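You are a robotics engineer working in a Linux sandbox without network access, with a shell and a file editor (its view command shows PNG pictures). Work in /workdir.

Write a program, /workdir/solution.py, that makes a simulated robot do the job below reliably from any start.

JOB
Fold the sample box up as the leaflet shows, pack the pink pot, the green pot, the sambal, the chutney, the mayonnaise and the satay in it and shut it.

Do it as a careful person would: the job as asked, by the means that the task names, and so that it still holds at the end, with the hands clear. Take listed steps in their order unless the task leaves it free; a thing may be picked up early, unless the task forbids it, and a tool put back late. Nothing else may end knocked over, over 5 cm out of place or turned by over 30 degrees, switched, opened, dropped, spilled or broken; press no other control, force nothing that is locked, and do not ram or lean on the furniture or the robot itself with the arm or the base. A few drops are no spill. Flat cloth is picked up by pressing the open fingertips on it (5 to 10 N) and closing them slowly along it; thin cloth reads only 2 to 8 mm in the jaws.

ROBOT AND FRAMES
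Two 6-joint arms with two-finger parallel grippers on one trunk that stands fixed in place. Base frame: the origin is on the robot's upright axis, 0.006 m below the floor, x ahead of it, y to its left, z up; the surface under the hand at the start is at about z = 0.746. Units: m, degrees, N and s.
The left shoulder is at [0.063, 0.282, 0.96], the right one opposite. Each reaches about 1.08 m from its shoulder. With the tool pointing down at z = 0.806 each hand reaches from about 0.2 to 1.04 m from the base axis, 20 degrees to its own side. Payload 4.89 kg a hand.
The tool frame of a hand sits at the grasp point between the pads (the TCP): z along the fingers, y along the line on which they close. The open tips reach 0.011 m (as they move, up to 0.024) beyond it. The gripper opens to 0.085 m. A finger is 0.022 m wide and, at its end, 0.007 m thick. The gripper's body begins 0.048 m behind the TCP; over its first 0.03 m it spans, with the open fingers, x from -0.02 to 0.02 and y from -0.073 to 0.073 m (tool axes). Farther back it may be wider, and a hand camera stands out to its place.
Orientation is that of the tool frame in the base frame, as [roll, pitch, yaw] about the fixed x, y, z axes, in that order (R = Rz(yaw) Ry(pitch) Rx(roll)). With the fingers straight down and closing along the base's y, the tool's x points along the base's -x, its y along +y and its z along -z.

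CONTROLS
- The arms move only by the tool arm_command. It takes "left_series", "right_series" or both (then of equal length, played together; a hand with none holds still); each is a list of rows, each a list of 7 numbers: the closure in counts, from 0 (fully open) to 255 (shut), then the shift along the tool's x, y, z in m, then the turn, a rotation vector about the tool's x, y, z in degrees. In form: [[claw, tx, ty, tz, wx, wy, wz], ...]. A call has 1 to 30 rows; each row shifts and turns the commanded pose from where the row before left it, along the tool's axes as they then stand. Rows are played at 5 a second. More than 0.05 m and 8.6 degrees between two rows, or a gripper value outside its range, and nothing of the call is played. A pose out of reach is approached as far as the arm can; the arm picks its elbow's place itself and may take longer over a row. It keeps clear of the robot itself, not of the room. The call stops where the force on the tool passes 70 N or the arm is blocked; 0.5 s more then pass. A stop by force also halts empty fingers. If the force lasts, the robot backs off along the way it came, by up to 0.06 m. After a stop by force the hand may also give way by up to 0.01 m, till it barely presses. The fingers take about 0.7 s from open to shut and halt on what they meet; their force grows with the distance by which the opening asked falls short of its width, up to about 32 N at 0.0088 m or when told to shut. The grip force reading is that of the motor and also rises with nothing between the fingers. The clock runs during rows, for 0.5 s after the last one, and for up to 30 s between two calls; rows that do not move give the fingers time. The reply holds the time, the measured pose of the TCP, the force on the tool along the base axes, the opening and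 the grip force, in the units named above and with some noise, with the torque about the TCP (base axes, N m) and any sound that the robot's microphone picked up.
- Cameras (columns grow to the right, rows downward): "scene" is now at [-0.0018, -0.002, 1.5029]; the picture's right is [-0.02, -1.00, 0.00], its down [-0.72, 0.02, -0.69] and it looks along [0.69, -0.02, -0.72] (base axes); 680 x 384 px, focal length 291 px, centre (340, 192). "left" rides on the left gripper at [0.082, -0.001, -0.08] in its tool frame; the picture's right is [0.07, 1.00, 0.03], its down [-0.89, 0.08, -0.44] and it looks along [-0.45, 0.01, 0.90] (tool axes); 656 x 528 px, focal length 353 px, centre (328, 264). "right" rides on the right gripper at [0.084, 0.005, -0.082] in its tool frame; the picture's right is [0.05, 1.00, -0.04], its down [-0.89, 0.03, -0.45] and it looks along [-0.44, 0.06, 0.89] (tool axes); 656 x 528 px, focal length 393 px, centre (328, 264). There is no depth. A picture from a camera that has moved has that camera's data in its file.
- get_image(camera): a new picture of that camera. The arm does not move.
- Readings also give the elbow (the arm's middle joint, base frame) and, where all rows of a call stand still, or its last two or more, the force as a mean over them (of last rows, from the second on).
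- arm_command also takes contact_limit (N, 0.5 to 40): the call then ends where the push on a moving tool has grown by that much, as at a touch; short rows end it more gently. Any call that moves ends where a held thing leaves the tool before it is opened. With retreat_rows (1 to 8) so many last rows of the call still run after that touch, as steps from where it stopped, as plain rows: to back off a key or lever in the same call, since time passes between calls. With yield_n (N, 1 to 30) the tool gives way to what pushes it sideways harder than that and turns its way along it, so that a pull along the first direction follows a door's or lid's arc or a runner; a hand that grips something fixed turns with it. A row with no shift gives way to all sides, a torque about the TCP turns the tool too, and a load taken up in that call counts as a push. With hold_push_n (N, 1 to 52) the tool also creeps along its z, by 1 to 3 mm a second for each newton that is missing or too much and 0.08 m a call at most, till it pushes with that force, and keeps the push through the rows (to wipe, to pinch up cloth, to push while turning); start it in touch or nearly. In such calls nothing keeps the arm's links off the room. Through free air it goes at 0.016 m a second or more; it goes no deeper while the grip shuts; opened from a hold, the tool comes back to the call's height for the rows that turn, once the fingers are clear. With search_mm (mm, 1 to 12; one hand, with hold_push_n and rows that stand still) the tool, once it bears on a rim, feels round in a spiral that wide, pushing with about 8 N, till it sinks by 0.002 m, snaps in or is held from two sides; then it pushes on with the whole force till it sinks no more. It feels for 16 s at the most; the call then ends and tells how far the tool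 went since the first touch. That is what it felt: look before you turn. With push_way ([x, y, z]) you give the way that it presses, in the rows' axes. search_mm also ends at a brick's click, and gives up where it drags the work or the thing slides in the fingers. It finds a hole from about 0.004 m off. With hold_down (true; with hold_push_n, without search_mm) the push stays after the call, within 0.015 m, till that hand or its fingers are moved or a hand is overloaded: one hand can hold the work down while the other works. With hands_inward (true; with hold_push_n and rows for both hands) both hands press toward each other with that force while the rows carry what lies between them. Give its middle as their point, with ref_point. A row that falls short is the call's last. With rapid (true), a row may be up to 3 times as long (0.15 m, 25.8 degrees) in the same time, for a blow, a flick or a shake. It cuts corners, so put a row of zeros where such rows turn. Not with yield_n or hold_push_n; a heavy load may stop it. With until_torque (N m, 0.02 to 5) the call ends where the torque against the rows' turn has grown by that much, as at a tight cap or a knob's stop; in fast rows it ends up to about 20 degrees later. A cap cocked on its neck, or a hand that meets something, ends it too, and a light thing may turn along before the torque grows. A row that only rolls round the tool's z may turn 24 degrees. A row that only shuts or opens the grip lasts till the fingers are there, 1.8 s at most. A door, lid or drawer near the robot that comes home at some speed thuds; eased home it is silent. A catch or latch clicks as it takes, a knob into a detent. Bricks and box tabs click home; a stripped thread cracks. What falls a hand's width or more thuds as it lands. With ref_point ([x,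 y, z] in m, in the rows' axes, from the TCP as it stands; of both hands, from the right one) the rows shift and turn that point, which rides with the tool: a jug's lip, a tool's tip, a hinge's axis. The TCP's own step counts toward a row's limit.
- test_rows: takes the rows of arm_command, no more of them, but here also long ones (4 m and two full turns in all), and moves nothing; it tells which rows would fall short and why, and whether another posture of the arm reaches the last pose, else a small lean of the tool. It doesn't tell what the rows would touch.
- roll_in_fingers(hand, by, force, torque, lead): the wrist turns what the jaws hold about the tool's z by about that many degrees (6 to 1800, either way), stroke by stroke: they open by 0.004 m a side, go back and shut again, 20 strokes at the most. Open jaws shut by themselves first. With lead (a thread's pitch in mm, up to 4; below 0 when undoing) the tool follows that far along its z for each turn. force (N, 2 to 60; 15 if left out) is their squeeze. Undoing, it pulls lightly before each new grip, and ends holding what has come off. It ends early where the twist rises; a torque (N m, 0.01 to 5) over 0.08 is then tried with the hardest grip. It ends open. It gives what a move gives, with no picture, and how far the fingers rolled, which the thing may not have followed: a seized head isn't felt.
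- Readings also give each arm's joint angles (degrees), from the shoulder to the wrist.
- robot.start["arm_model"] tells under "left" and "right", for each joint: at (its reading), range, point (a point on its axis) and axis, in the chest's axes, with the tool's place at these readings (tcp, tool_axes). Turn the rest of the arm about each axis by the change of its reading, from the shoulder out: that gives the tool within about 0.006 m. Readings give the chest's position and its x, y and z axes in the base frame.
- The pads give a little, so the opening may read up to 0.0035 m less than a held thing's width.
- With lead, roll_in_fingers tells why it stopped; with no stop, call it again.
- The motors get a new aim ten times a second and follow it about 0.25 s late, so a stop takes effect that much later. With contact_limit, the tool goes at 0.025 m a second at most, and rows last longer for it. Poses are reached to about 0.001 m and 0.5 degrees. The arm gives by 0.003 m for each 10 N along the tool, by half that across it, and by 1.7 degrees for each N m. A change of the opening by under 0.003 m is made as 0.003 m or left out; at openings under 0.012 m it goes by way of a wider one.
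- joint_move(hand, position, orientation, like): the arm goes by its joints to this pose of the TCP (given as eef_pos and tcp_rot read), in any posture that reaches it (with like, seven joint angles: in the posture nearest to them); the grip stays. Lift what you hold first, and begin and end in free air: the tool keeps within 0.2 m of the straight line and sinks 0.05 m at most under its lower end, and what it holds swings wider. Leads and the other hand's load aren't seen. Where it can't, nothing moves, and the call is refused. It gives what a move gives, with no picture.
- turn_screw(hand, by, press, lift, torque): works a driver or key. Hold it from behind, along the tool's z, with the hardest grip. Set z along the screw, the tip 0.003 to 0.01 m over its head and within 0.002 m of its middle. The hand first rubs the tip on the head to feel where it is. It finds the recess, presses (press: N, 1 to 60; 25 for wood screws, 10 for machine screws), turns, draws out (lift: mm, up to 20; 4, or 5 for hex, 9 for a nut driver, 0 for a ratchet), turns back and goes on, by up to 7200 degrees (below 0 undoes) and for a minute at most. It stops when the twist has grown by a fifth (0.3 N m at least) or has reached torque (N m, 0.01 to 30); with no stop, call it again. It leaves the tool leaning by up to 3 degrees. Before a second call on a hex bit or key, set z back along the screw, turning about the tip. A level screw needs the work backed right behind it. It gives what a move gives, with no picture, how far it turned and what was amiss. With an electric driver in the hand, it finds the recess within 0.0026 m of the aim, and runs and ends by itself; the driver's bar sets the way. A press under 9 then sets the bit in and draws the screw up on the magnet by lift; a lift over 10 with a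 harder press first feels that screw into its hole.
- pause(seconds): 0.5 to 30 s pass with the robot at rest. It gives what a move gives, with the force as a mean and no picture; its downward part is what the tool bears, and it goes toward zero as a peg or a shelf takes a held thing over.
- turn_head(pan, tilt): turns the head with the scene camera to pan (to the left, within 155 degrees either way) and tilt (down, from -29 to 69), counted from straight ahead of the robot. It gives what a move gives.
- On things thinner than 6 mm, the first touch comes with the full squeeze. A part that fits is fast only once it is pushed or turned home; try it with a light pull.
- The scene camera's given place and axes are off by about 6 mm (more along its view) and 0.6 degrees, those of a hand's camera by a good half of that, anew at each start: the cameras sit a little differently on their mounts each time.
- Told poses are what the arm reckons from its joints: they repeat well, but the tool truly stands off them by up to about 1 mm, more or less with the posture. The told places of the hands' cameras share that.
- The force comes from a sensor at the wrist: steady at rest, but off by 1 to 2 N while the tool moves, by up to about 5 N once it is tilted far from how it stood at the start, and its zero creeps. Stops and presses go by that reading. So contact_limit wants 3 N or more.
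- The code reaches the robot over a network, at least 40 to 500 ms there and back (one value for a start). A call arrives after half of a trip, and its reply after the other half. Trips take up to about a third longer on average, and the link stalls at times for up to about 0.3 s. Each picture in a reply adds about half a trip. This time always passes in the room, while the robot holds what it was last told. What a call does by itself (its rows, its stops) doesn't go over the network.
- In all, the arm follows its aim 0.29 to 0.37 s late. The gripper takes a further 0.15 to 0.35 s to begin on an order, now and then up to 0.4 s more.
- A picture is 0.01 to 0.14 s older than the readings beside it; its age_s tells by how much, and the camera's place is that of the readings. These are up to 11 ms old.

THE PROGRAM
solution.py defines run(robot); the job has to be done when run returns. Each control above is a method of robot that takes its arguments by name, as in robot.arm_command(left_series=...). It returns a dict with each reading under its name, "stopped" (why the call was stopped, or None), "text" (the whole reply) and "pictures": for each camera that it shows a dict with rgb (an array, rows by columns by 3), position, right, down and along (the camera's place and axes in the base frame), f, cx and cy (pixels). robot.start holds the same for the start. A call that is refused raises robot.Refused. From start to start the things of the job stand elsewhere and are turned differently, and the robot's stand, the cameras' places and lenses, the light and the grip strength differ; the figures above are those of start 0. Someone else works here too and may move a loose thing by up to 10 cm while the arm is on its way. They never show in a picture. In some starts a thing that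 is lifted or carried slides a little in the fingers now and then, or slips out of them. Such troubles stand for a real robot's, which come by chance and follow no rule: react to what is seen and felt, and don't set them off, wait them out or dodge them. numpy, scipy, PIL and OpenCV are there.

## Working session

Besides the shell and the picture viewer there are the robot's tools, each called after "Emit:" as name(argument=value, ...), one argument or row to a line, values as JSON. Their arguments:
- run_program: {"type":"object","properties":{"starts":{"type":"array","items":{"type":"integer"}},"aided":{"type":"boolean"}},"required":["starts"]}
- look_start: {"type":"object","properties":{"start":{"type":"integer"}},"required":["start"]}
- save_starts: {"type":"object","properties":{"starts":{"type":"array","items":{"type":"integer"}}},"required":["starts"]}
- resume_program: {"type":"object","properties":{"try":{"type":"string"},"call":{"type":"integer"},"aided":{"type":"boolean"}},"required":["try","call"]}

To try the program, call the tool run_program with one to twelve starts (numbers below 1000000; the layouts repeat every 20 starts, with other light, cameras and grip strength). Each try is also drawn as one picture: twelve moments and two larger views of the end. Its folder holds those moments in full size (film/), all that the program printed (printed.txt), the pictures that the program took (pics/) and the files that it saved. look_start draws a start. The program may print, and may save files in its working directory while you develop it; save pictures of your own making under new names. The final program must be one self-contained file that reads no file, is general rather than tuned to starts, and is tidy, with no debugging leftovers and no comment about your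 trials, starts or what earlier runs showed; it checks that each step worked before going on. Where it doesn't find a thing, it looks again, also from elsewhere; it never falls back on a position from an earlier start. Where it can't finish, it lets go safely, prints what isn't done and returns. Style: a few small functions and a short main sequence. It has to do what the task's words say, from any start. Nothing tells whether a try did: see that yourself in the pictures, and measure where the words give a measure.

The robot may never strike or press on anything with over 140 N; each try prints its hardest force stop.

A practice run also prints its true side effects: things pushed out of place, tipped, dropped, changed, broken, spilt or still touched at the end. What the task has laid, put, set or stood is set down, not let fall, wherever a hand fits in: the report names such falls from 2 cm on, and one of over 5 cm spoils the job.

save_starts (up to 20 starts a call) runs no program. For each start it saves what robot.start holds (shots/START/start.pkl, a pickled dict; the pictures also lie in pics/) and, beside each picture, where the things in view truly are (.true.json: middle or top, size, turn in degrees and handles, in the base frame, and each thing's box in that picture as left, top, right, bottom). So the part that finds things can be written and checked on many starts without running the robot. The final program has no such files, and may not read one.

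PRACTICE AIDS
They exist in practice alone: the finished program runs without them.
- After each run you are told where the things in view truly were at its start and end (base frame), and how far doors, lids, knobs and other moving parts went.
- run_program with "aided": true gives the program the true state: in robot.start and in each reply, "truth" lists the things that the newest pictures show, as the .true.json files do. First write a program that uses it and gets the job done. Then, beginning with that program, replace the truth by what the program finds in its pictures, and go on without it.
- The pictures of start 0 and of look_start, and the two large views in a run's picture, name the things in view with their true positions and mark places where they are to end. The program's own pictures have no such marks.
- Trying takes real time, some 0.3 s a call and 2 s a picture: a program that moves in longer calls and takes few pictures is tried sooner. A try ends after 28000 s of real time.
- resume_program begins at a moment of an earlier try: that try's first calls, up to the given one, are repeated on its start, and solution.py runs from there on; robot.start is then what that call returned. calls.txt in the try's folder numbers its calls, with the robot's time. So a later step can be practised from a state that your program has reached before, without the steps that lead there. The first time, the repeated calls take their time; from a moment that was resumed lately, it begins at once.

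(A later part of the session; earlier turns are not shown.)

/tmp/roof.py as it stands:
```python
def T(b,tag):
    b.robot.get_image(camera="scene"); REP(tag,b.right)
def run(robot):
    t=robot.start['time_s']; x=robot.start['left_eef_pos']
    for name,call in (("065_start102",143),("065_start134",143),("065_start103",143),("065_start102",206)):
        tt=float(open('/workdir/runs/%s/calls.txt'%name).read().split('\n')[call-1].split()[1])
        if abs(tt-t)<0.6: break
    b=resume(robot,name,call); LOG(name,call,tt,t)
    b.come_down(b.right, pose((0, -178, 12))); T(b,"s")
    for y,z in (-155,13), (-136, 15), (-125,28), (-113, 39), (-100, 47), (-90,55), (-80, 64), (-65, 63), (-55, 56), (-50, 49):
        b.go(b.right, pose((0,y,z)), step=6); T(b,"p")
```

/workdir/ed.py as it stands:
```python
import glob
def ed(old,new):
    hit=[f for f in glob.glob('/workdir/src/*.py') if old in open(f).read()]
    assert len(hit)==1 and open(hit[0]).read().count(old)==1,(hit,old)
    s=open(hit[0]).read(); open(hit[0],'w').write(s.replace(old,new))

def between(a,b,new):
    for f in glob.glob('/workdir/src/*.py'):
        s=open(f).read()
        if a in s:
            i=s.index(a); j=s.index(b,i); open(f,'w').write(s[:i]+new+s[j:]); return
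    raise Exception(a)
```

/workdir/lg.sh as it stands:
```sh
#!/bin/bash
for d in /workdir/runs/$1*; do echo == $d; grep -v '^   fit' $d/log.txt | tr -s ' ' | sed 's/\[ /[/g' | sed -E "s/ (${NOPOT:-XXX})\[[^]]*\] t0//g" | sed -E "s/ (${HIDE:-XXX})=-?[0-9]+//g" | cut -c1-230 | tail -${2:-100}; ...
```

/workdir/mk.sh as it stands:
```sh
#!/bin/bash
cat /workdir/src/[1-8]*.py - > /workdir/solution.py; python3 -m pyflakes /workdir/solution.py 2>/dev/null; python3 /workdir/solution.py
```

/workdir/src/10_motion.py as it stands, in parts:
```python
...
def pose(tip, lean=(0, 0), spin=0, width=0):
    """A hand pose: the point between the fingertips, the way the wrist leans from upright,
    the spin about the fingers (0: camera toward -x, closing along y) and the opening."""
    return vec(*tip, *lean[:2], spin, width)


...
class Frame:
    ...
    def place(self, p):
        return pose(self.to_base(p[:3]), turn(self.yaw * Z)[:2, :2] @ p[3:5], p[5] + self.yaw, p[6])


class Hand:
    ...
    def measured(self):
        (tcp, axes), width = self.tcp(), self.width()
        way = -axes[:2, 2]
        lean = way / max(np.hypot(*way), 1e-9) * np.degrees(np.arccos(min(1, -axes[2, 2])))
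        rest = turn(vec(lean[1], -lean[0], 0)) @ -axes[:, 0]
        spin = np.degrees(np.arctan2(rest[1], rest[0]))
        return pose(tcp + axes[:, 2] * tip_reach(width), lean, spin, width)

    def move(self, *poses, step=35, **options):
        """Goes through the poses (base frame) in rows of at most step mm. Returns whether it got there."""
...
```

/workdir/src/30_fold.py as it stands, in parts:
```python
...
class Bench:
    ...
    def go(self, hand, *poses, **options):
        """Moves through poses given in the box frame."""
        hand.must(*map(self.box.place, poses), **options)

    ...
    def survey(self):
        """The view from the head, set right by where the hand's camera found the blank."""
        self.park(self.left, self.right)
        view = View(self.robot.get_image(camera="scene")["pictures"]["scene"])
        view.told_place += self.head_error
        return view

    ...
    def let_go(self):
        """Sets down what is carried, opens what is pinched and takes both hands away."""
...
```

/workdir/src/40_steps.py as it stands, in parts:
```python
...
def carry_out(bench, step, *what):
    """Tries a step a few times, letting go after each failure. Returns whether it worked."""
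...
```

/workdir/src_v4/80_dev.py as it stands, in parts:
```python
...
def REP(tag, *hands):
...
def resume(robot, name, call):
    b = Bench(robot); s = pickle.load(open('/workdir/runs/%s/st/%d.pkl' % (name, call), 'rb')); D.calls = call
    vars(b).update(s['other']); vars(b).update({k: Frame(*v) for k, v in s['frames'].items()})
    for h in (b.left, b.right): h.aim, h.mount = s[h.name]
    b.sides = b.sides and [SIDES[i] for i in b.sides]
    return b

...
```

Emit:
resume_program(
  try="065_start102",
  call=206,
  aided=true,
)

```text
start 102: the program ran to its end; ended at 587 s after 24 calls; force stops 0; side effects: sample box is still touched; picture: runs/071_start102/film.png
truly, at the start (base frame, m): sample box middle [0.681, 0.31, 0.739], turned 27.0 degrees; pink pot middle [0.518, 0.046, 0.753], turned -111.0 degrees; sample box inside top [0.68, 0.312, 0.74], turned 27.0 degrees; green pot middle [0.801, -0.045, 0.753], turned -139.0 degrees; sambal middle [0.676, -0.072, 0.753], turned -158.0 degrees; chutney middle [0.905, -0.015, 0.753], turned 4.0 degrees; mayonnaise middle [0.561, -0.082, 0.753], turned -81.0 degrees; satay middle [0.704, 0.046, 0.753], turned 36.0 degrees; top rail middle [0.701, -0.198, 0.743], turned 0.0 degrees; top rail middle [0.7, -0.147, 0.743], turned 1.0 degrees; sample box left side middle [0.571, 0.254, 0.739], turned to 0.0 degrees (shut 90.0, open 0.0); sample box back wall middle [0.633, 0.402, 0.739], turned to -0.0 degrees (shut 90.0, open 0.0); rack frame middle [0.67, -0.39, 0.765], turned -93.0 degrees; peg cap middle [0.835, -0.256, 0.745], turned 82.0 degrees; sample box left back ear middle [0.524, 0.345, 0.739], turned to 0.0 degrees (shut 90.0, open 0.0); sample box front wall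 middle [0.728, 0.218, 0.739], turned to -0.0 degrees (shut 90.0, open 0.0)
truly, at the end (base frame, m): sample box middle [0.57, 0.311, 0.739], turned 6.0 degrees; pink pot middle [0.518, 0.046, 0.753], turned -111.0 degrees; sample box inside top [0.57, 0.312, 0.74], turned 6.0 degrees; sambal middle [0.676, -0.072, 0.753], turned -158.0 degrees; chutney middle [0.905, -0.015, 0.753], turned 4.0 degrees; satay middle [0.704, 0.046, 0.753], turned 36.0 degrees; sample box back wall middle [0.56, 0.413, 0.739], turned to 0.2 degrees (shut 90.0, open 0.0); sample box inner wall middle [0.582, 0.198, 0.78], turned to 1.7 degrees (shut 90.0, open 0.0); sample box front wall middle [0.581, 0.209, 0.746], turned to 19.5 degrees (shut 90.0, open 0.0); sample box left back ear middle [0.482, 0.38, 0.763], turned to 90.3 degrees (shut 90.0, open 0.0); sample box right back ear middle [0.642, 0.397, 0.763], turned to 88.4 degrees (shut 90.0, open 0.0); sample box wall top middle [0.583, 0.19, 0.756], turned to 86.4 degrees (shut 90.0, open 0.0); sample box left front ear middle [0.501, 0.221, 0.764], turned to 81.0 degrees (shut 90.0, open 0.0); sample box right front ear middle [0.656, 0.235, 0.763], turned to 77.0 degrees (shut 90.0, open 0.0); sample box left side middle [0.466, 0.3, 0.76], turned to 82.4 degrees (shut 90.0, open 0.0); sample box right side middle [0.674, 0.321, 0.76], turned to 82.9 degrees (shut 90.0, open 0.0)
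truly, parts that move: sample box left side turns from 90 (shut) to 0 (open) degrees: 0 at the start, 0 to 82.4 on the way, 82.4 at the end; sample box back wall turns from 90 (shut) to 0 (open) degrees: -0 at the start, -0 to 0.2 on the way, 0.2 at the end; sample box left back ear turns from 90 (shut) to 0 (open) degrees: 0 at the start, 0 to 90.3 on the way, 90.3 at the end; sample box front wall turns from 90 (shut) to 0 (open) degrees: -0 at the start, -0 to 31.7 on the way, 19.5 at the end; sample box right front ear turns from 90 (shut) to 0 (open) degrees: 77 at the start, 77 to 77 on the way, 77 at the end; sample box inner wall turns from 90 (shut) to 0 (open) degrees: 1.7 at the start, 1.7 to 2.3 on the way, 1.7 at the end; sample box right back ear turns from 90 (shut) to 0 (open) degrees: 88.4 at the start, 88.4 to 88.4 on the way, 88.4 at the end; sample box wall top turns from 90 (shut) to 0 (open) degrees: 86.1 at the start, 86.1 to 104.4 on the way, 86.4 at the end
```

Emit:
resume_program(
  try="065_start134",
  call=143,
  aided=true,
)

```text
start 134: the program ran to its end; ended at 430 s after 23 calls; force stops 0; side effects: sample box is still touched; sample box inner is still touched; picture: runs/072_start134/film.png
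truly, at the start (base frame, m): sample box middle [0.672, 0.16, 0.75], turned 1.0 degrees; pink pot middle [0.822, -0.095, 0.763], turned -72.0 degrees; sample box inside top [0.672, 0.162, 0.751], turned 1.0 degrees; green pot middle [0.902, -0.114, 0.763], turned 157.0 degrees; sambal middle [0.642, -0.106, 0.763], turned 38.0 degrees; chutney middle [0.565, -0.148, 0.763], turned -83.0 degrees; mayonnaise middle [0.915, 0.03, 0.763], turned 127.0 degrees; satay middle [0.731, -0.077, 0.763], turned -164.0 degrees; sample box left side middle [0.549, 0.158, 0.75], turned to 0.0 degrees (shut 90.0, open 0.0); sample box left back ear middle [0.547, 0.261, 0.75], turned to 0.0 degrees (shut 90.0, open 0.0); sample box back wall middle [0.67, 0.264, 0.75], turned to -0.0 degrees (shut 90.0, open 0.0); sample box left front ear middle [0.55, 0.053, 0.75], turned to -0.0 degrees (shut 90.0, open 0.0); sample box front wall middle [0.673, 0.057, 0.75], turned to -0.0 degrees (shut 90.0, open 0.0); sample box wall top middle [0.674, 0.032, 0.75], turned to -0.0 degrees (shut 90.0, open 0.0); sample box left lid wing middle [0.555, 0.363, 0.75], turned to 0.0 degrees (shut 90.0, open 0.0); sample box lid middle [0.669, 0.362, 0.75], turned to 0.0 degrees (shut 90.0, open 0.0)
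truly, at the end (base frame, m): sample box middle [0.575, 0.168, 0.75], turned 4.0 degrees; pink pot middle [0.822, -0.095, 0.763], turned -72.0 degrees; sample box inside top [0.575, 0.169, 0.751], turned 4.0 degrees; green pot middle [0.902, -0.114, 0.763], turned 157.0 degrees; sambal middle [0.642, -0.106, 0.763], turned 38.0 degrees; chutney middle [0.565, -0.148, 0.763], turned -83.0 degrees; satay middle [0.731, -0.077, 0.763], turned -164.0 degrees; sample box inner wall middle [0.579, 0.114, 0.801], turned to 14.2 degrees (shut 90.0, open 0.0); sample box wall top middle [0.58, 0.091, 0.794], turned to 59.9 degrees (shut 90.0, open 0.0); sample box back wall middle [0.567, 0.27, 0.75], turned to 0.0 degrees (shut 90.0, open 0.0); sample box front wall middle [0.581, 0.087, 0.771], turned to 92.4 degrees (shut 90.0, open 0.0); sample box right back ear middle [0.649, 0.251, 0.775], turned to 90.6 degrees (shut 90.0, open 0.0); sample box left back ear middle [0.489, 0.24, 0.774], turned to 89.7 degrees (shut 90.0, open 0.0); sample box left front ear middle [0.502, 0.091, 0.775], turned to 105.1 degrees (shut 90.0, open 0.0); sample box right side middle [0.679, 0.175, 0.771], turned to 81.5 degrees (shut 90.0, open 0.0); sample box left side middle [0.47, 0.16, 0.771], turned to 81.9 degrees (shut 90.0, open 0.0)
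truly, parts that move: sample box left side turns from 90 (shut) to 0 (open) degrees: 0 at the start, 0 to 81.9 on the way, 81.9 at the end; sample box left back ear turns from 90 (shut) to 0 (open) degrees: 0 at the start, 0 to 89.7 on the way, 89.7 at the end; sample box back wall turns from 90 (shut) to 0 (open) degrees: -0 at the start, -0 to -0 on the way, 0 at the end; sample box left front ear turns from 90 (shut) to 0 (open) degrees: -0 at the start, -0 to 105.1 on the way, 105.1 at the end; sample box front wall turns from 90 (shut) to 0 (open) degrees: -0 at the start, -0 to 92.5 on the way, 92.4 at the end; sample box wall top turns from 90 (shut) to 0 (open) degrees: -0 at the start, -0 to 73.5 on the way, 59.9 at the end; sample box left lid wing turns from 90 (shut) to 0 (open) degrees: 0 at the start, 0 to 0 on the way, 0 at the end; sample box lid turns from 90 (shut) to 0 (open) degrees: 0 at the start, 0 to 0 on the way, -0 at the end
```

```bash
cd /workdir && export NOPOT='pin|gre|sam|chu|may|sat'; ./lg.sh 071; ./lg.sh 072
```

```text
== /workdir/runs/071_start102
065_start102 206 560.9 560.9
210 s r[-1 -179 10] w0.0 F[-1 1 0] e[1 1 0] FW=11 IW=2 LBE=90 LFE=81 LS=82 RBE=88 RS=83 WT=86
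212 p r[-1 -156 12] w0.0 F[0 0 0] e[1 1 0] RFE=77
214 p r[0 -138 15] w0.0 F[0 0 1] e[1 1 0]
216 p r[-1 -126 27] w0.0 F[0 0 0] e[1 1 0] FW=22 WT=89
218 p r[0 -114 38] w0.0 F[0 -1 0] e[1 1 0] FW=31 WT=95
220 p r[0 -101 46] w0.0 F[0 -1 0] e[1 1 0] WT=102
222 p r[0 -91 54] w0.0 F[-1 -1 0] e[1 1 0] WT=104
224 p r[0 -82 63] w0.0 F[0 1 0] e[1 1 0] FW=20 WT=86
226 p r[0 -67 62] w0.0 F[0 0 0] e[1 1 0]
228 p r[0 -57 56] w0.0 F[0 0 0] e[1 1 0]
230 p r[-1 -52 48] w0.0 F[0 1 0] e[1 1 0]
== /workdir/runs/072_start134
065_start134 143 403.0 403.0
146 s r[1 -179 12] w0.0 F[0 0 0] e[0 0 0] FW=22 IW=1 LBE=90 LS=79 RBE=91 RS=78 WT=28
148 p r[1 -157 15] w0.0 F[-1 -5 5] e[0 0 0] FW=13 IW=8 LFE=80 RFE=81 WT=53
150 p r[1 -138 17] w0.0 F[-1 -4 4] e[0 0 0] IW=11 WT=74
152 p r[1 -128 29] w0.0 F[-1 -6 3] e[0 0 0] FW=30 IW=6 WT=69
154 p r[1 -116 39] w0.0 F[0 -6 3] e[0 1 0] FW=51 IW=4 WT=59
156 p r[1 -102 47] w0.0 F[0 -4 0] e[0 1 0] FW=68 LFE=84 RFE=83 WT=50
158 p r[1 -92 55] w0.0 F[0 -3 0] e[0 1 0] FW=74 LFE=85 RFE=85
160 p r[2 -82 65] w0.0 F[0 -2 0] e[0 1 0] FW=76 IW=3 WT=49
162 p r[1 -67 64] w0.0 F[0 -3 2] e[0 0 0] FW=87 LFE=94 RFE=95
164 p r[1 -58 57] w0.0 F[-1 -4 4] e[0 0 0] FW=92 IW=7 LFE=103 RFE=105 WT=57
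166 p r[1 -55 53] w0.0 F[-2 -10 10] e[0 1 0] IW=14 LFE=105 RFE=107 WT=59
```

```bash
cd /workdir && sed -i 's/pose((0, -178, 12))/pose((0, -178, 5))/; s/for y,z in .*/for y,z in (-138,5), (-133,13), (-127,21), (-117,31), (-105,39), (-93,43), (-89,55), (-80,64), (-65,63), (-55,56), (-50,49):/' /tmp/roof.py; ./mk.sh < /tmp/roof.py
```

```text
(no output)
```

Emit:
resume_program(
  try="065_start102",
  call=206,
  aided=true,
)

```text
start 102: the program ran to its end; ended at 589 s after 26 calls; force stops 0; side effects: sample box is still touched; picture: runs/073_start102/film.png
truly, at the start (base frame, m): sample box middle [0.681, 0.31, 0.739], turned 27.0 degrees; pink pot middle [0.518, 0.046, 0.753], turned -111.0 degrees; sample box inside top [0.68, 0.312, 0.74], turned 27.0 degrees; green pot middle [0.801, -0.045, 0.753], turned -139.0 degrees; sambal middle [0.676, -0.072, 0.753], turned -158.0 degrees; chutney middle [0.905, -0.015, 0.753], turned 4.0 degrees; mayonnaise middle [0.561, -0.082, 0.753], turned -81.0 degrees; satay middle [0.704, 0.046, 0.753], turned 36.0 degrees; top rail middle [0.701, -0.198, 0.743], turned 0.0 degrees; top rail middle [0.7, -0.147, 0.743], turned 1.0 degrees; sample box left side middle [0.571, 0.254, 0.739], turned to 0.0 degrees (shut 90.0, open 0.0); sample box back wall middle [0.633, 0.402, 0.739], turned to -0.0 degrees (shut 90.0, open 0.0); rack frame middle [0.67, -0.39, 0.765], turned -93.0 degrees; peg cap middle [0.835, -0.256, 0.745], turned 82.0 degrees; sample box left back ear middle [0.524, 0.345, 0.739], turned to 0.0 degrees (shut 90.0, open 0.0); sample box front wall middle [0.728, 0.218, 0.739], turned to -0.0 degrees (shut 90.0, open 0.0)
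truly, at the end (base frame, m): sample box middle [0.57, 0.311, 0.739], turned 6.0 degrees; pink pot middle [0.518, 0.046, 0.753], turned -111.0 degrees; sample box inside top [0.57, 0.312, 0.74], turned 6.0 degrees; sambal middle [0.676, -0.072, 0.753], turned -158.0 degrees; chutney middle [0.905, -0.015, 0.753], turned 4.0 degrees; satay middle [0.704, 0.046, 0.753], turned 36.0 degrees; sample box back wall middle [0.56, 0.414, 0.739], turned to 0.2 degrees (shut 90.0, open 0.0); sample box inner wall middle [0.581, 0.205, 0.785], turned to 1.8 degrees (shut 90.0, open 0.0); sample box front wall middle [0.58, 0.211, 0.749], turned to 29.1 degrees (shut 90.0, open 0.0); sample box wall top middle [0.582, 0.194, 0.763], turned to 86.5 degrees (shut 90.0, open 0.0); sample box left back ear middle [0.482, 0.38, 0.763], turned to 90.3 degrees (shut 90.0, open 0.0); sample box right back ear middle [0.642, 0.398, 0.764], turned to 88.4 degrees (shut 90.0, open 0.0); sample box left front ear middle [0.501, 0.221, 0.764], turned to 81.0 degrees (shut 90.0, open 0.0); sample box right front ear middle [0.657, 0.236, 0.764], turned to 79.5 degrees (shut 90.0, open 0.0); sample box left side middle [0.466, 0.3, 0.76], turned to 82.1 degrees (shut 90.0, open 0.0); sample box right side middle [0.674, 0.322, 0.76], turned to 81.0 degrees (shut 90.0, open 0.0)
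truly, parts that move: sample box left side turns from 90 (shut) to 0 (open) degrees: 0 at the start, 0 to 82.4 on the way, 82.1 at the end; sample box back wall turns from 90 (shut) to 0 (open) degrees: -0 at the start, -0 to 0.2 on the way, 0.2 at the end; sample box left back ear turns from 90 (shut) to 0 (open) degrees: 0 at the start, 0 to 90.3 on the way, 90.3 at the end; sample box front wall turns from 90 (shut) to 0 (open) degrees: -0 at the start, -0 to 66.4 on the way, 29.1 at the end; sample box right front ear turns from 90 (shut) to 0 (open) degrees: 77 at the start, 77 to 99.3 on the way, 79.5 at the end; sample box inner wall turns from 90 (shut) to 0 (open) degrees: 1.7 at the start, -0.3 to 1.8 on the way, 1.8 at the end; sample box right back ear turns from 90 (shut) to 0 (open) degrees: 88.4 at the start, 88.4 to 88.4 on the way, 88.4 at the end; sample box wall top turns from 90 (shut) to 0 (open) degrees: 86.1 at the start, 86.1 to 98.5 on the way, 86.5 at the end
```

Emit:
resume_program(
  try="065_start102",
  call=143,
  aided=true,
)

```text
start 102: the program ran to its end; ended at 422 s after 25 calls; force stops 0; side effects: sample box is still touched; sample box inner is still touched; picture: runs/074_start102/film.png
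truly, at the start (base frame, m): sample box middle [0.681, 0.31, 0.739], turned 27.0 degrees; pink pot middle [0.518, 0.046, 0.753], turned -111.0 degrees; sample box inside top [0.68, 0.312, 0.74], turned 27.0 degrees; green pot middle [0.801, -0.045, 0.753], turned -139.0 degrees; sambal middle [0.676, -0.072, 0.753], turned -158.0 degrees; chutney middle [0.905, -0.015, 0.753], turned 4.0 degrees; mayonnaise middle [0.561, -0.082, 0.753], turned -81.0 degrees; satay middle [0.704, 0.046, 0.753], turned 36.0 degrees; top rail middle [0.701, -0.198, 0.743], turned 0.0 degrees; top rail middle [0.7, -0.147, 0.743], turned 1.0 degrees; sample box left side middle [0.571, 0.254, 0.739], turned to 0.0 degrees (shut 90.0, open 0.0); sample box back wall middle [0.633, 0.402, 0.739], turned to -0.0 degrees (shut 90.0, open 0.0); rack frame middle [0.67, -0.39, 0.765], turned -93.0 degrees; peg cap middle [0.835, -0.256, 0.745], turned 82.0 degrees; sample box left back ear middle [0.524, 0.345, 0.739], turned to 0.0 degrees (shut 90.0, open 0.0); sample box front wall middle [0.728, 0.218, 0.739], turned to -0.0 degrees (shut 90.0, open 0.0)
truly, at the end (base frame, m): sample box middle [0.57, 0.307, 0.739], turned 5.0 degrees; pink pot middle [0.518, 0.046, 0.753], turned -111.0 degrees; sample box inside top [0.57, 0.308, 0.74], turned 5.0 degrees; sambal middle [0.676, -0.072, 0.753], turned -158.0 degrees; chutney middle [0.905, -0.015, 0.753], turned 4.0 degrees; satay middle [0.704, 0.046, 0.753], turned 36.0 degrees; sample box inner wall middle [0.575, 0.254, 0.786], turned to 9.6 degrees (shut 90.0, open 0.0); sample box wall top middle [0.577, 0.23, 0.783], turned to 73.0 degrees (shut 90.0, open 0.0); sample box back wall middle [0.561, 0.41, 0.739], turned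 to 0.0 degrees (shut 90.0, open 0.0); sample box front wall middle [0.577, 0.226, 0.76], turned to 91.6 degrees (shut 90.0, open 0.0); sample box right back ear middle [0.642, 0.392, 0.762], turned to 88.5 degrees (shut 90.0, open 0.0); sample box left back ear middle [0.484, 0.378, 0.762], turned to 90.4 degrees (shut 90.0, open 0.0); sample box left front ear middle [0.499, 0.23, 0.762], turned to 108.0 degrees (shut 90.0, open 0.0); sample box right front ear middle [0.653, 0.244, 0.762], turned to 107.4 degrees (shut 90.0, open 0.0); sample box right side middle [0.673, 0.316, 0.76], turned to 85.0 degrees (shut 90.0, open 0.0); sample box left side middle [0.467, 0.298, 0.76], turned to 84.9 degrees (shut 90.0, open 0.0)
truly, parts that move: sample box left side turns from 90 (shut) to 0 (open) degrees: 0 at the start, 0 to 84.9 on the way, 84.9 at the end; sample box back wall turns from 90 (shut) to 0 (open) degrees: -0 at the start, -0 to -0 on the way, 0 at the end; sample box left back ear turns from 90 (shut) to 0 (open) degrees: 0 at the start, 0 to 90.4 on the way, 90.4 at the end; sample box front wall turns from 90 (shut) to 0 (open) degrees: -0 at the start, -0 to 91.6 on the way, 91.6 at the end; sample box right back ear turns from 90 (shut) to 0 (open) degrees: 88.5 at the start, 88.5 to 88.5 on the way, 88.5 at the end; sample box right side turns from 90 (shut) to 0 (open) degrees: 79.3 at the start, 79.3 to 85 on the way, 85 at the end; sample box lid turns from 90 (shut) to 0 (open) degrees: -0 at the start, -0 to -0 on the way, -0 at the end; sample box right front ear turns from 90 (shut) to 0 (open) degrees: 79.5 at the start, 79.5 to 107.4 on the way, 107.4 at the end
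```

```bash
cd /workdir && export NOPOT='pin|gre|sam|chu|may|sat'; ./lg.sh 073; ./lg.sh 074
```

```text
== /workdir/runs/073_start102
065_start102 206 560.9 560.9
210 s r[-1 -179 3] w0.0 F[-1 1 0] e[1 1 0] FW=11 IW=2 LBE=90 LFE=81 LS=82 RBE=88 RS=83 WT=86
212 p r[-1 -140 3] w0.0 F[0 0 0] e[1 1 0] FW=14 RFE=77 WT=97
214 p r[0 -135 12] w0.0 F[-1 0 0] e[1 1 0] WT=95
216 p r[0 -129 19] w0.0 F[0 -2 0] e[1 1 0] FW=21 WT=91
218 p r[-1 -120 29] w0.0 F[0 -3 0] e[1 1 0] FW=38 WT=96
220 p r[0 -108 38] w0.0 F[-1 -5 2] e[1 1 0] FW=50 RFE=80
222 p r[0 -96 44] w0.0 F[1 -5 5] e[1 1 0] FW=66 IW=-0 LFE=97 RFE=99
224 p r[0 -91 53] w0.0 F[0 0 0] e[1 1 0] FW=40 IW=2 LFE=81 RFE=80 WT=98
226 p r[-1 -81 62] w0.0 F[0 0 0] e[1 1 0] FW=29 WT=87
228 p r[0 -67 61] w0.0 F[0 0 0] e[1 1 0]
230 p r[0 -57 55] w0.0 F[-1 0 0] e[1 1 0]
232 p r[0 -52 48] w0.0 F[0 0 0] e[1 1 0] RS=81
== /workdir/runs/074_start102
065_start102 143 394.9 394.9
146 s r[-1 -179 2] w0.0 F[0 0 0] e[1 1 0] FW=9 IW=3 LBE=90 LFE=81 RBE=88 RS=79 WT=40
148 p r[0 -138 7] w0.0 F[-2 -2 7] e[1 1 0] FW=-0 IW=11 RFE=80 WT=89
150 p r[0 -135 12] w0.0 F[0 -3 2] e[1 1 0] FW=8 IW=10 WT=87
152 p r[0 -130 20] w0.0 F[0 -8 2] e[1 1 0] FW=19 IW=7
154 p r[0 -122 29] w0.0 F[-1 -9 3] e[1 1 0] FW=35 WT=88
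156 p r[0 -108 39] w0.0 F[-1 -7 6] e[1 1 0] FW=56 IW=5 WT=79
158 p r[0 -95 45] w0.0 F[0 -5 7] e[1 1 0] FW=75 IW=4 LFE=86 RFE=86 WT=64
160 p r[0 -91 53] w0.0 F[1 -2 0] e[1 1 0] WT=56
162 p r[0 -82 61] w0.0 F[0 -1 0] e[1 1 0] FW=73 WT=59
164 p r[0 -67 61] w0.0 F[1 -2 1] e[1 1 0] FW=80 IW=5 LFE=90 RFE=90 WT=64
166 p r[0 -56 55] w0.0 F[2 -2 3] e[1 1 0] FW=89 IW=7 LFE=104 RFE=104 WT=67
168 p r[0 -53 50] w0.0 F[0 -6 7] e[1 1 0] FW=92 IW=10 LFE=108 RFE=107 WT=73
```

```bash
cd /workdir && python3 - <<'E'
from ed import ed, between
ed("pose((0, -178, 30))", "pose((0, -178, 6))")
between("    path = (-140, 32)", "    REP(\"roof\"", '''    up = (-139, 6), (-133, 14), (-127, 23), (-117, 32), (-105, 39), (-92, 43)
    over = (-88, 54), (-80, 62), (-65, 62), (-55, 56), (-50, 49)
    bench.go(bench.right, *[pose((0, y, z)) for y, z in up + over], step=6)
''')
between("    for outer, inner, z in ((-65", "        hand.move(*[bench.box.place(pose((0, (outer", '''    astride = [(outer, -50, 49) for outer in (-65, -85, -105, -125)] + [(outer, -51, 32) for outer in (-125, -105, -86)]
    for outer, inner, z in astride + [(-85, -54, 18), (-84, -57, 14), (-84, -64, 16), (-83, -68, 21), (-83, -73, 23)]:
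''')
E
./mk.sh <<'E'
def run(robot):
    b=resume(robot,"068_start134",164); b.right.aim=b.right.measured(); b.let_go()
    b.survey(); REP("s")
    carry_out(b,roll_the_front_wall)
E
```

```text
(no output)
```

Emit:
resume_program(
  try="068_start134",
  call=171,
  aided=true,
)

```text
start 134: the program ran to its end; ended at 1068 s after 233 calls; force stops 0; side effects: none; picture: runs/075_start134/film.png
truly, at the start (base frame, m): sample box middle [0.672, 0.16, 0.75], turned 1.0 degrees; pink pot middle [0.822, -0.095, 0.763], turned -72.0 degrees; sample box inside top [0.672, 0.162, 0.751], turned 1.0 degrees; green pot middle [0.902, -0.114, 0.763], turned 157.0 degrees; sambal middle [0.642, -0.106, 0.763], turned 38.0 degrees; chutney middle [0.565, -0.148, 0.763], turned -83.0 degrees; mayonnaise middle [0.915, 0.03, 0.763], turned 127.0 degrees; satay middle [0.731, -0.077, 0.763], turned -164.0 degrees; sample box left side middle [0.549, 0.158, 0.75], turned to 0.0 degrees (shut 90.0, open 0.0); sample box left back ear middle [0.547, 0.261, 0.75], turned to 0.0 degrees (shut 90.0, open 0.0); sample box back wall middle [0.67, 0.264, 0.75], turned to -0.0 degrees (shut 90.0, open 0.0); sample box left front ear middle [0.55, 0.053, 0.75], turned to -0.0 degrees (shut 90.0, open 0.0); sample box front wall middle [0.673, 0.057, 0.75], turned to -0.0 degrees (shut 90.0, open 0.0); sample box wall top middle [0.674, 0.032, 0.75], turned to -0.0 degrees (shut 90.0, open 0.0); sample box left lid wing middle [0.555, 0.363, 0.75], turned to 0.0 degrees (shut 90.0, open 0.0); sample box lid middle [0.669, 0.362, 0.75], turned to 0.0 degrees (shut 90.0, open 0.0)
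truly, at the end (base frame, m): sample box middle [0.585, 0.166, 0.75], turned 5.0 degrees; pink pot middle [0.822, -0.095, 0.763], turned -72.0 degrees; sample box inside top [0.584, 0.168, 0.751], turned 5.0 degrees; green pot middle [0.902, -0.114, 0.763], turned 157.0 degrees; sambal middle [0.642, -0.106, 0.763], turned 38.0 degrees; chutney middle [0.565, -0.148, 0.763], turned -83.0 degrees; mayonnaise middle [0.915, 0.03, 0.763], turned 127.0 degrees; satay middle [0.731, -0.077, 0.763], turned -164.0 degrees; sample box left lid wing middle [0.455, 0.36, 0.75], turned to 0.1 degrees (shut 90.0, open 0.0); sample box lid flap middle [0.56, 0.46, 0.75], turned to 0.0 degrees (shut 90.0, open 0.0); sample box lid middle [0.568, 0.367, 0.75], turned to -0.0 degrees (shut 90.0, open 0.0); sample box left back ear middle [0.498, 0.238, 0.775], turned to 89.5 degrees (shut 90.0, open 0.0); sample box back wall middle [0.576, 0.269, 0.75], turned to 0.0 degrees (shut 90.0, open 0.0); sample box left side middle [0.48, 0.158, 0.771], turned to 81.2 degrees (shut 90.0, open 0.0); sample box right lid wing middle [0.681, 0.379, 0.75], turned to 0.1 degrees (shut 90.0, open 0.0); sample box right back ear middle [0.659, 0.251, 0.775], turned to 90.4 degrees (shut 90.0, open 0.0)
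truly, parts that move: sample box left side turns from 90 (shut) to 0 (open) degrees: 0 at the start, 0 to 92.1 on the way, 81.2 at the end; sample box left back ear turns from 90 (shut) to 0 (open) degrees: 0 at the start, 0 to 89.7 on the way, 89.5 at the end; sample box back wall turns from 90 (shut) to 0 (open) degrees: -0 at the start, -0 to 1.4 on the way, 0 at the end; sample box left front ear turns from 90 (shut) to 0 (open) degrees: -0 at the start, -0 to 129.2 on the way, 80.1 at the end; sample box front wall turns from 90 (shut) to 0 (open) degrees: -0 at the start, -0.1 to 97.6 on the way, 13.1 at the end; sample box wall top turns from 90 (shut) to 0 (open) degrees: -0 at the start, -11.5 to 93 on the way, 29.7 at the end; sample box left lid wing turns from 90 (shut) to 0 (open) degrees: 0 at the start, 0 to 0.1 on the way, 0.1 at the end; sample box lid turns from 90 (shut) to 0 (open) degrees: 0 at the start, -0.1 to 0 on the way, -0 at the end
roll the front wall: the front wall is not rolled over the ears
roll the front wall: the front wall's tabs did not click home
roll the front wall: the front wall is not rolled over the ears
roll the front wall: the front wall is not rolled over the ears
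```

```bash
cd /workdir && export NOPOT='pin|gre|sam|chu|may|sat'; ./lg.sh 075 45
```

```text
== /workdir/runs/075_start134
217 rock 0 r[0 -79 27] w31.9 F[0 -4 4] e[-2 0 0] FW=81 WT=9
218 rock -6 r[0 -80 28] w31.9 F[0 -4 7] e[-2 0 0] FW=78 WT=7
219 rock 0 r[0 -79 27] w31.9 F[0 -3 6] e[-2 0 0] FW=80 IW=46 WT=10
220 rock -6 r[0 -82 26] w3.5 F[-1 -9 6] e[-2 0 0] FW=88 IW=13 LFE=89 RFE=89 WT=-12
221 rock 0 r[0 -81 26] w3.3 F[-4 -9 20] e[-2 0 0] FW=92 IW=12 LFE=99 RFE=99 WT=-9
222 rock 4 r[0 -79 26] w3.3 F[-4 -8 19] e[-2 0 0] FW=95 IW=9 LFE=120 RFE=120 WT=-6
223 rock 8 r[0 -78 26] w3.3 F[-3 -5 20] e[-2 0 0] FW=98 IW=8 LFE=129 RFE=141 WT=-4
224 rock 0 r[0 -80 26] w3.3 F[-4 -7 20] e[-2 0 0] FW=92 LFE=96 RFE=97 WT=-6
225 FAIL roll_the_front_wall: the front wall is not rolled over the ears l[0 51 8] w0.0 F[0 1 35] r[0 -79 17] w56.3 F[0 0 1] e[-2 0 0] FW=66 IW=26 LFE=81 RFE=83 WT=22
234 hold l[0 51 7] w0.0 F[1 -1 38] e[-2 0 0] FW=55 LS=74 RS=77
240 roof r[1 -51 54] w0.0 F[-1 -6 8] e[-1 -1 0] FW=93 IW=43 LFE=103 RFE=103 WT=34
244 ratchet l[-102 26 17] w2.9 F[-3 2 6] e[-1 0 0] FW=91 IW=41 LFE=92 LS=92 RS=80 WT=45
249 ratchet l[101 26 18] w2.9 F[0 0 1] e[0 0 0] IW=39 LFE=90 RFE=90 RS=92 WT=47
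258 hold l[0 51 7] w0.0 F[-1 -1 38] e[-2 0 0] FW=90 IW=38
271 rock 0 r[1 -78 22] w9.2 F[1 2 -8] e[-2 0 0] TILT1 IW=111 WT=69
272 rock 0 r[1 -79 20] w9.2 F[-2 -4 3] e[-2 0 0]
273 rock 4 r[1 -78 20] w9.7 F[-2 -7 3] e[-2 0 0]
274 rock 8 r[1 -79 21] w10.8 F[-4 -8 5] e[-2 1 0] IW=110 WT=70
275 rock 0 r[1 -78 20] w9.2 F[0 -1 6] e[-2 1 0] IW=116 WT=64
280 seat r[0 -72 44] w0.0 F[-6 5 26] e[-2 1 0] FW=58 IW=82 LFE=88 RFE=88 WT=42
285 seat r[-55 -72 44] w0.0 F[-5 6 26] e[-2 1 0] LS=90
290 seat r[55 -72 44] w0.0 F[-6 4 26] e[-2 1 0] RS=90
291 FAIL roll_the_front_wall: the front wall's tabs did not click home l[1 51 7] w0.0 F[0 0 38] r[55 -77 57] w0.0 F[0 0 0] e[-2 1 0] FW=55 IW=68 RFE=82 RS=82 WT=39
300 hold l[0 51 7] w0.0 F[1 -1 35] e[-2 1 0] LS=83
306 roof r[1 -50 51] w0.0 F[0 0 1] e[-1 0 0] IW=65 LFE=81
310 ratchet l[-100 25 18] w2.9 F[-1 0 0] e[0 -2 0] LFE=88 LS=92
315 ratchet l[101 26 19] w2.9 F[0 0 0] e[0 -3 1] LFE=82 LS=83 RS=92
324 hold l[0 51 8] w0.0 F[0 0 39] e[-2 0 -1]
337 rock 0 r[1 -78 25] w0.0 F[0 0 0] e[-2 0 -1] FW=15 IW=67 LFE=80 WT=36
338 rock 0 r[1 -78 18] w0.0 F[0 0 0] e[-2 0 -1]
339 rock 4 r[1 -78 18] w0.0 F[0 0 1] e[-2 0 -1]
340 rock 8 r[1 -78 18] w0.0 F[0 0 0] e[-2 0 -1]
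341 rock 0 r[1 -78 18] w0.0 F[0 0 0] e[-2 0 -1]
342 FAIL roll_the_front_wall: the front wall is not rolled over the ears l[0 51 8] w0.0 F[0 0 39] r[1 -78 18] w56.1 F[0 0 1] e[-2 0 -1] FW=14 IW=56 WT=29
351 hold l[2 52 8] w0.0 F[0 0 39] e[-2 0 -1] RS=82
357 roof r[0 -49 51] w0.0 F[0 0 0] e[-1 0 0] FW=32 IW=65 WT=39
361 ratchet l[-100 27 19] w2.9 F[0 0 0] e[1 -2 0] FW=31 LFE=88 LS=92
366 ratchet l[102 27 19] w2.9 F[0 0 0] e[0 -3 1] FW=26 LFE=80 LS=83 RFE=86 RS=91
375 hold l[2 52 8] w0.0 F[0 0 39] e[-2 -1 0] RFE=82
388 rock 0 r[0 -77 26] w0.0 F[0 1 2] e[-2 -1 0] FW=14 IW=92 LFE=86 RFE=86 WT=55
389 rock 0 r[0 -77 19] w0.0 F[1 1 3] e[-2 -1 0] FW=10 IW=99 WT=58
390 rock 4 r[0 -78 19] w0.0 F[-1 1 2] e[-2 -1 0] IW=98
391 rock 8 r[0 -78 18] w0.0 F[1 0 3] e[-2 -1 0] WT=59
392 rock 0 r[0 -77 18] w0.0 F[0 0 0] e[-2 -1 0] FW=14 IW=67 LFE=80 RFE=82 WT=39
393 FAIL roll_the_front_wall: the front wall is not rolled over the ears l[2 52 8] w0.0 F[0 0 39] r[0 -77 18] w56.1 F[0 1 1] e[-2 -1 0] FW=13 IW=57 WT=30
```

```bash
cd /workdir && cat > t_rock.py <<'E'
import glob,re,sys
for d in sorted(sum([glob.glob('runs/%s*'%a) for a in sys.argv[1:]],[])):
    s={}; o=d[5:].replace('start',''); n=0
    for l in open(d+'/log.txt'):
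        for k,v in re.findall(r' ([A-Z]+)=(-?\d+)',l): s[k]=int(v)
        l=re.sub(r'\s+',' ',l).replace('[ ','[')
        if ' roof ' in l: o+=' roof %d/%d/%d'%tuple(s.get(k,0) for k in ('FW','WT','IW'))
        if ' rock ' in l or ' seat ' in l:
            o+=' | %s w%s F%s %d%s'%(l.split()[2] if 'rock' in l else 'S',re.search(r'w([\d.]+)',l)[1],re.search(r'F\[.* (-?\d+)\] ',l.split(' e[')[0]+' ')[1],s['WT'],'C'*l.count('click'))
        if '== roll' in l: break
    print(o)
E
python3 t_rock.py 064 065 | cut -c1-330
```

```text
064_101 roof 93/58/17 | 0 w19.4 F-6 93 | -6 w18.0 F-6 89 | 0 w17.6 F-5 87 | -6 w16.6 F-7 84 | 0 w16.6 F-4 84 | -6 w15.1 F-5 81 | 0 w14.8 F-3 79 | -6 w11.5 F-5 70 | 0 w10.1 F-2 70 | -6 w10.8 F-2 68 | 0 w9.4 F-2 71 | 0 w9.4 F11 71 | 4 w10.1 F11 73 | 8 w11.5 F11 75 | 0 w9.7 F9 75 | S w0.0 F27 90CC
064_105 roof 78/82/11 | 0 w9.2 F-9 71 | 0 w9.2 F-1 71 | 4 w9.9 F0 74 | 8 w11.2 F2 78 | 0 w9.2 F1 71 | S w0.0 F29 90CC
064_113 roof 103/54/10 | 0 w9.6 F-8 70 | 0 w9.6 F3 70 | 4 w10.1 F6 70 | 8 w11.3 F7 70 | 0 w9.1 F4 70 | S w0.0 F32 90CC
064_114 roof 81/80/11 | 0 w9.2 F-5 72 | 0 w9.2 F3 72 | 4 w9.6 F5 73 | 8 w10.6 F8 75 | 0 w9.2 F4 71 | S w0.0 F31 93CC
064_116 roof 92/62/14 | 0 w9.2 F-7 73 | 0 w9.2 F0 73 | 4 w9.6 F4 73 | 8 w10.4 F10 76 | 0 w9.2 F0 73 | S w0.0 F32 92CC
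064_117 roof 92/64/12 | 0 w9.1 F0 72 | 0 w9.1 F9 72 | 4 w9.7 F6 74 | 8 w10.8 F10 77 | 0 w9.1 F8 71 | S w0.0 F29 91CC
064_118 roof 76/85/10 | 0 w18.1 F-6 87 | -6 w13.2 F-6 73 | 0 w12.7 F-4 73 | -6 w11.2 F-9 67 | 0 w9.7 F-7 72 | 0 w9.2 F1 72 | 4 w9.9 F0 76 | 8 w11.6 F1 80CC | 0 w9.2 F1 75 | S w0.0 F31 94
064_119 roof 81/81/11 | 0 w9.6 F0 81CC | 0 w9.6 F8 81 | 4 w9.9 F8 81 | 8 w11.3 F11 86 | 0 w9.6 F12 81 | S w0.0 F31 92
065_100 roof 76/84/11 | 0 w12.7 F2 72 | -6 w10.5 F-7 69 | 0 w9.2 F0 73 | 0 w9.2 F6 73 | 4 w10.0 F6 76 | 8 w11.1 F10 80CC | 0 w9.2 F6 73 | S w0.0 F35 91
065_102 roof 69/91/12 | 0 w15.6 F6 139 | -6 w14.1 F7 139 | 0 w11.6 F7 139 | -6 w11.6 F12 137 | 0 w11.2 F8 138 | -6 w11.2 F12 137 | 0 w11.2 F9 137 | -6 w11.2 F14 137 | 0 w10.8 F8 137 | -6 w10.8 F13 137 | 0 w10.8 F9 137 | -6 w10.8 F14 137 | 0 w10.8 F22 141 | 4 w10.8 F20 143 | 8 w10.8 F16 143 | 0 w10.8 F21 143 | S w0.0 F0 86 | S w0
065_103 roof 92/66/12 | 0 w9.2 F-7 71 | 0 w9.2 F1 71 | 4 w10.0 F2 74 | 8 w11.2 F5 78 | 0 w9.2 F2 72 | S w0.0 F31 90CC
065_104 roof 82/77/11 | 0 w9.2 F-8 70 | 0 w9.2 F1 70 | 4 w10.3 F0 74 | 8 w12.1 F0 80CC | 0 w9.7 F1 80 | S w0.0 F31 90
065_106 roof 79/81/11 | 0 w9.2 F-7 71 | 0 w9.2 F-1 71 | 4 w10.0 F1 74 | 8 w11.6 F2 79 | 0 w9.2 F1 72 | S w0.0 F33 92CC
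065_107 roof 82/78/11 | 0 w9.5 F-1 81CC | 0 w9.5 F6 81 | 4 w10.0 F5 83 | 8 w11.2 F5 87 | 0 w9.5 F7 80 | S w0.0 F27 90
065_108 roof 77/85/10 | 0 w9.6 F0 80CC | 0 w9.6 F16 80 | 4 w9.6 F16 82 | 8 w10.9 F7 86 | 0 w9.6 F9 81 | S w0.0 F30 92
065_134 roof 94/55/15 | 0 w9.2 F-7 71 | 0 w9.2 F6 71 | 4 w9.9 F5 73 | 8 w11.2 F4 76 | 0 w9.2 F5 70 | S w0.0 F33 90CC
```

```bash
cd /workdir && python3 - <<'E'
from ed import ed, between
ed("for lean in (0, 4, 8, 0):", "for lean in (0, 4, 8, 12):")
ed("pose((0, -79, height), lean * Y)", "pose((0, -79 - max(0, lean / 6), height), lean * Y)")
E
./mk.sh </dev/null
```

```text
(no output)
```

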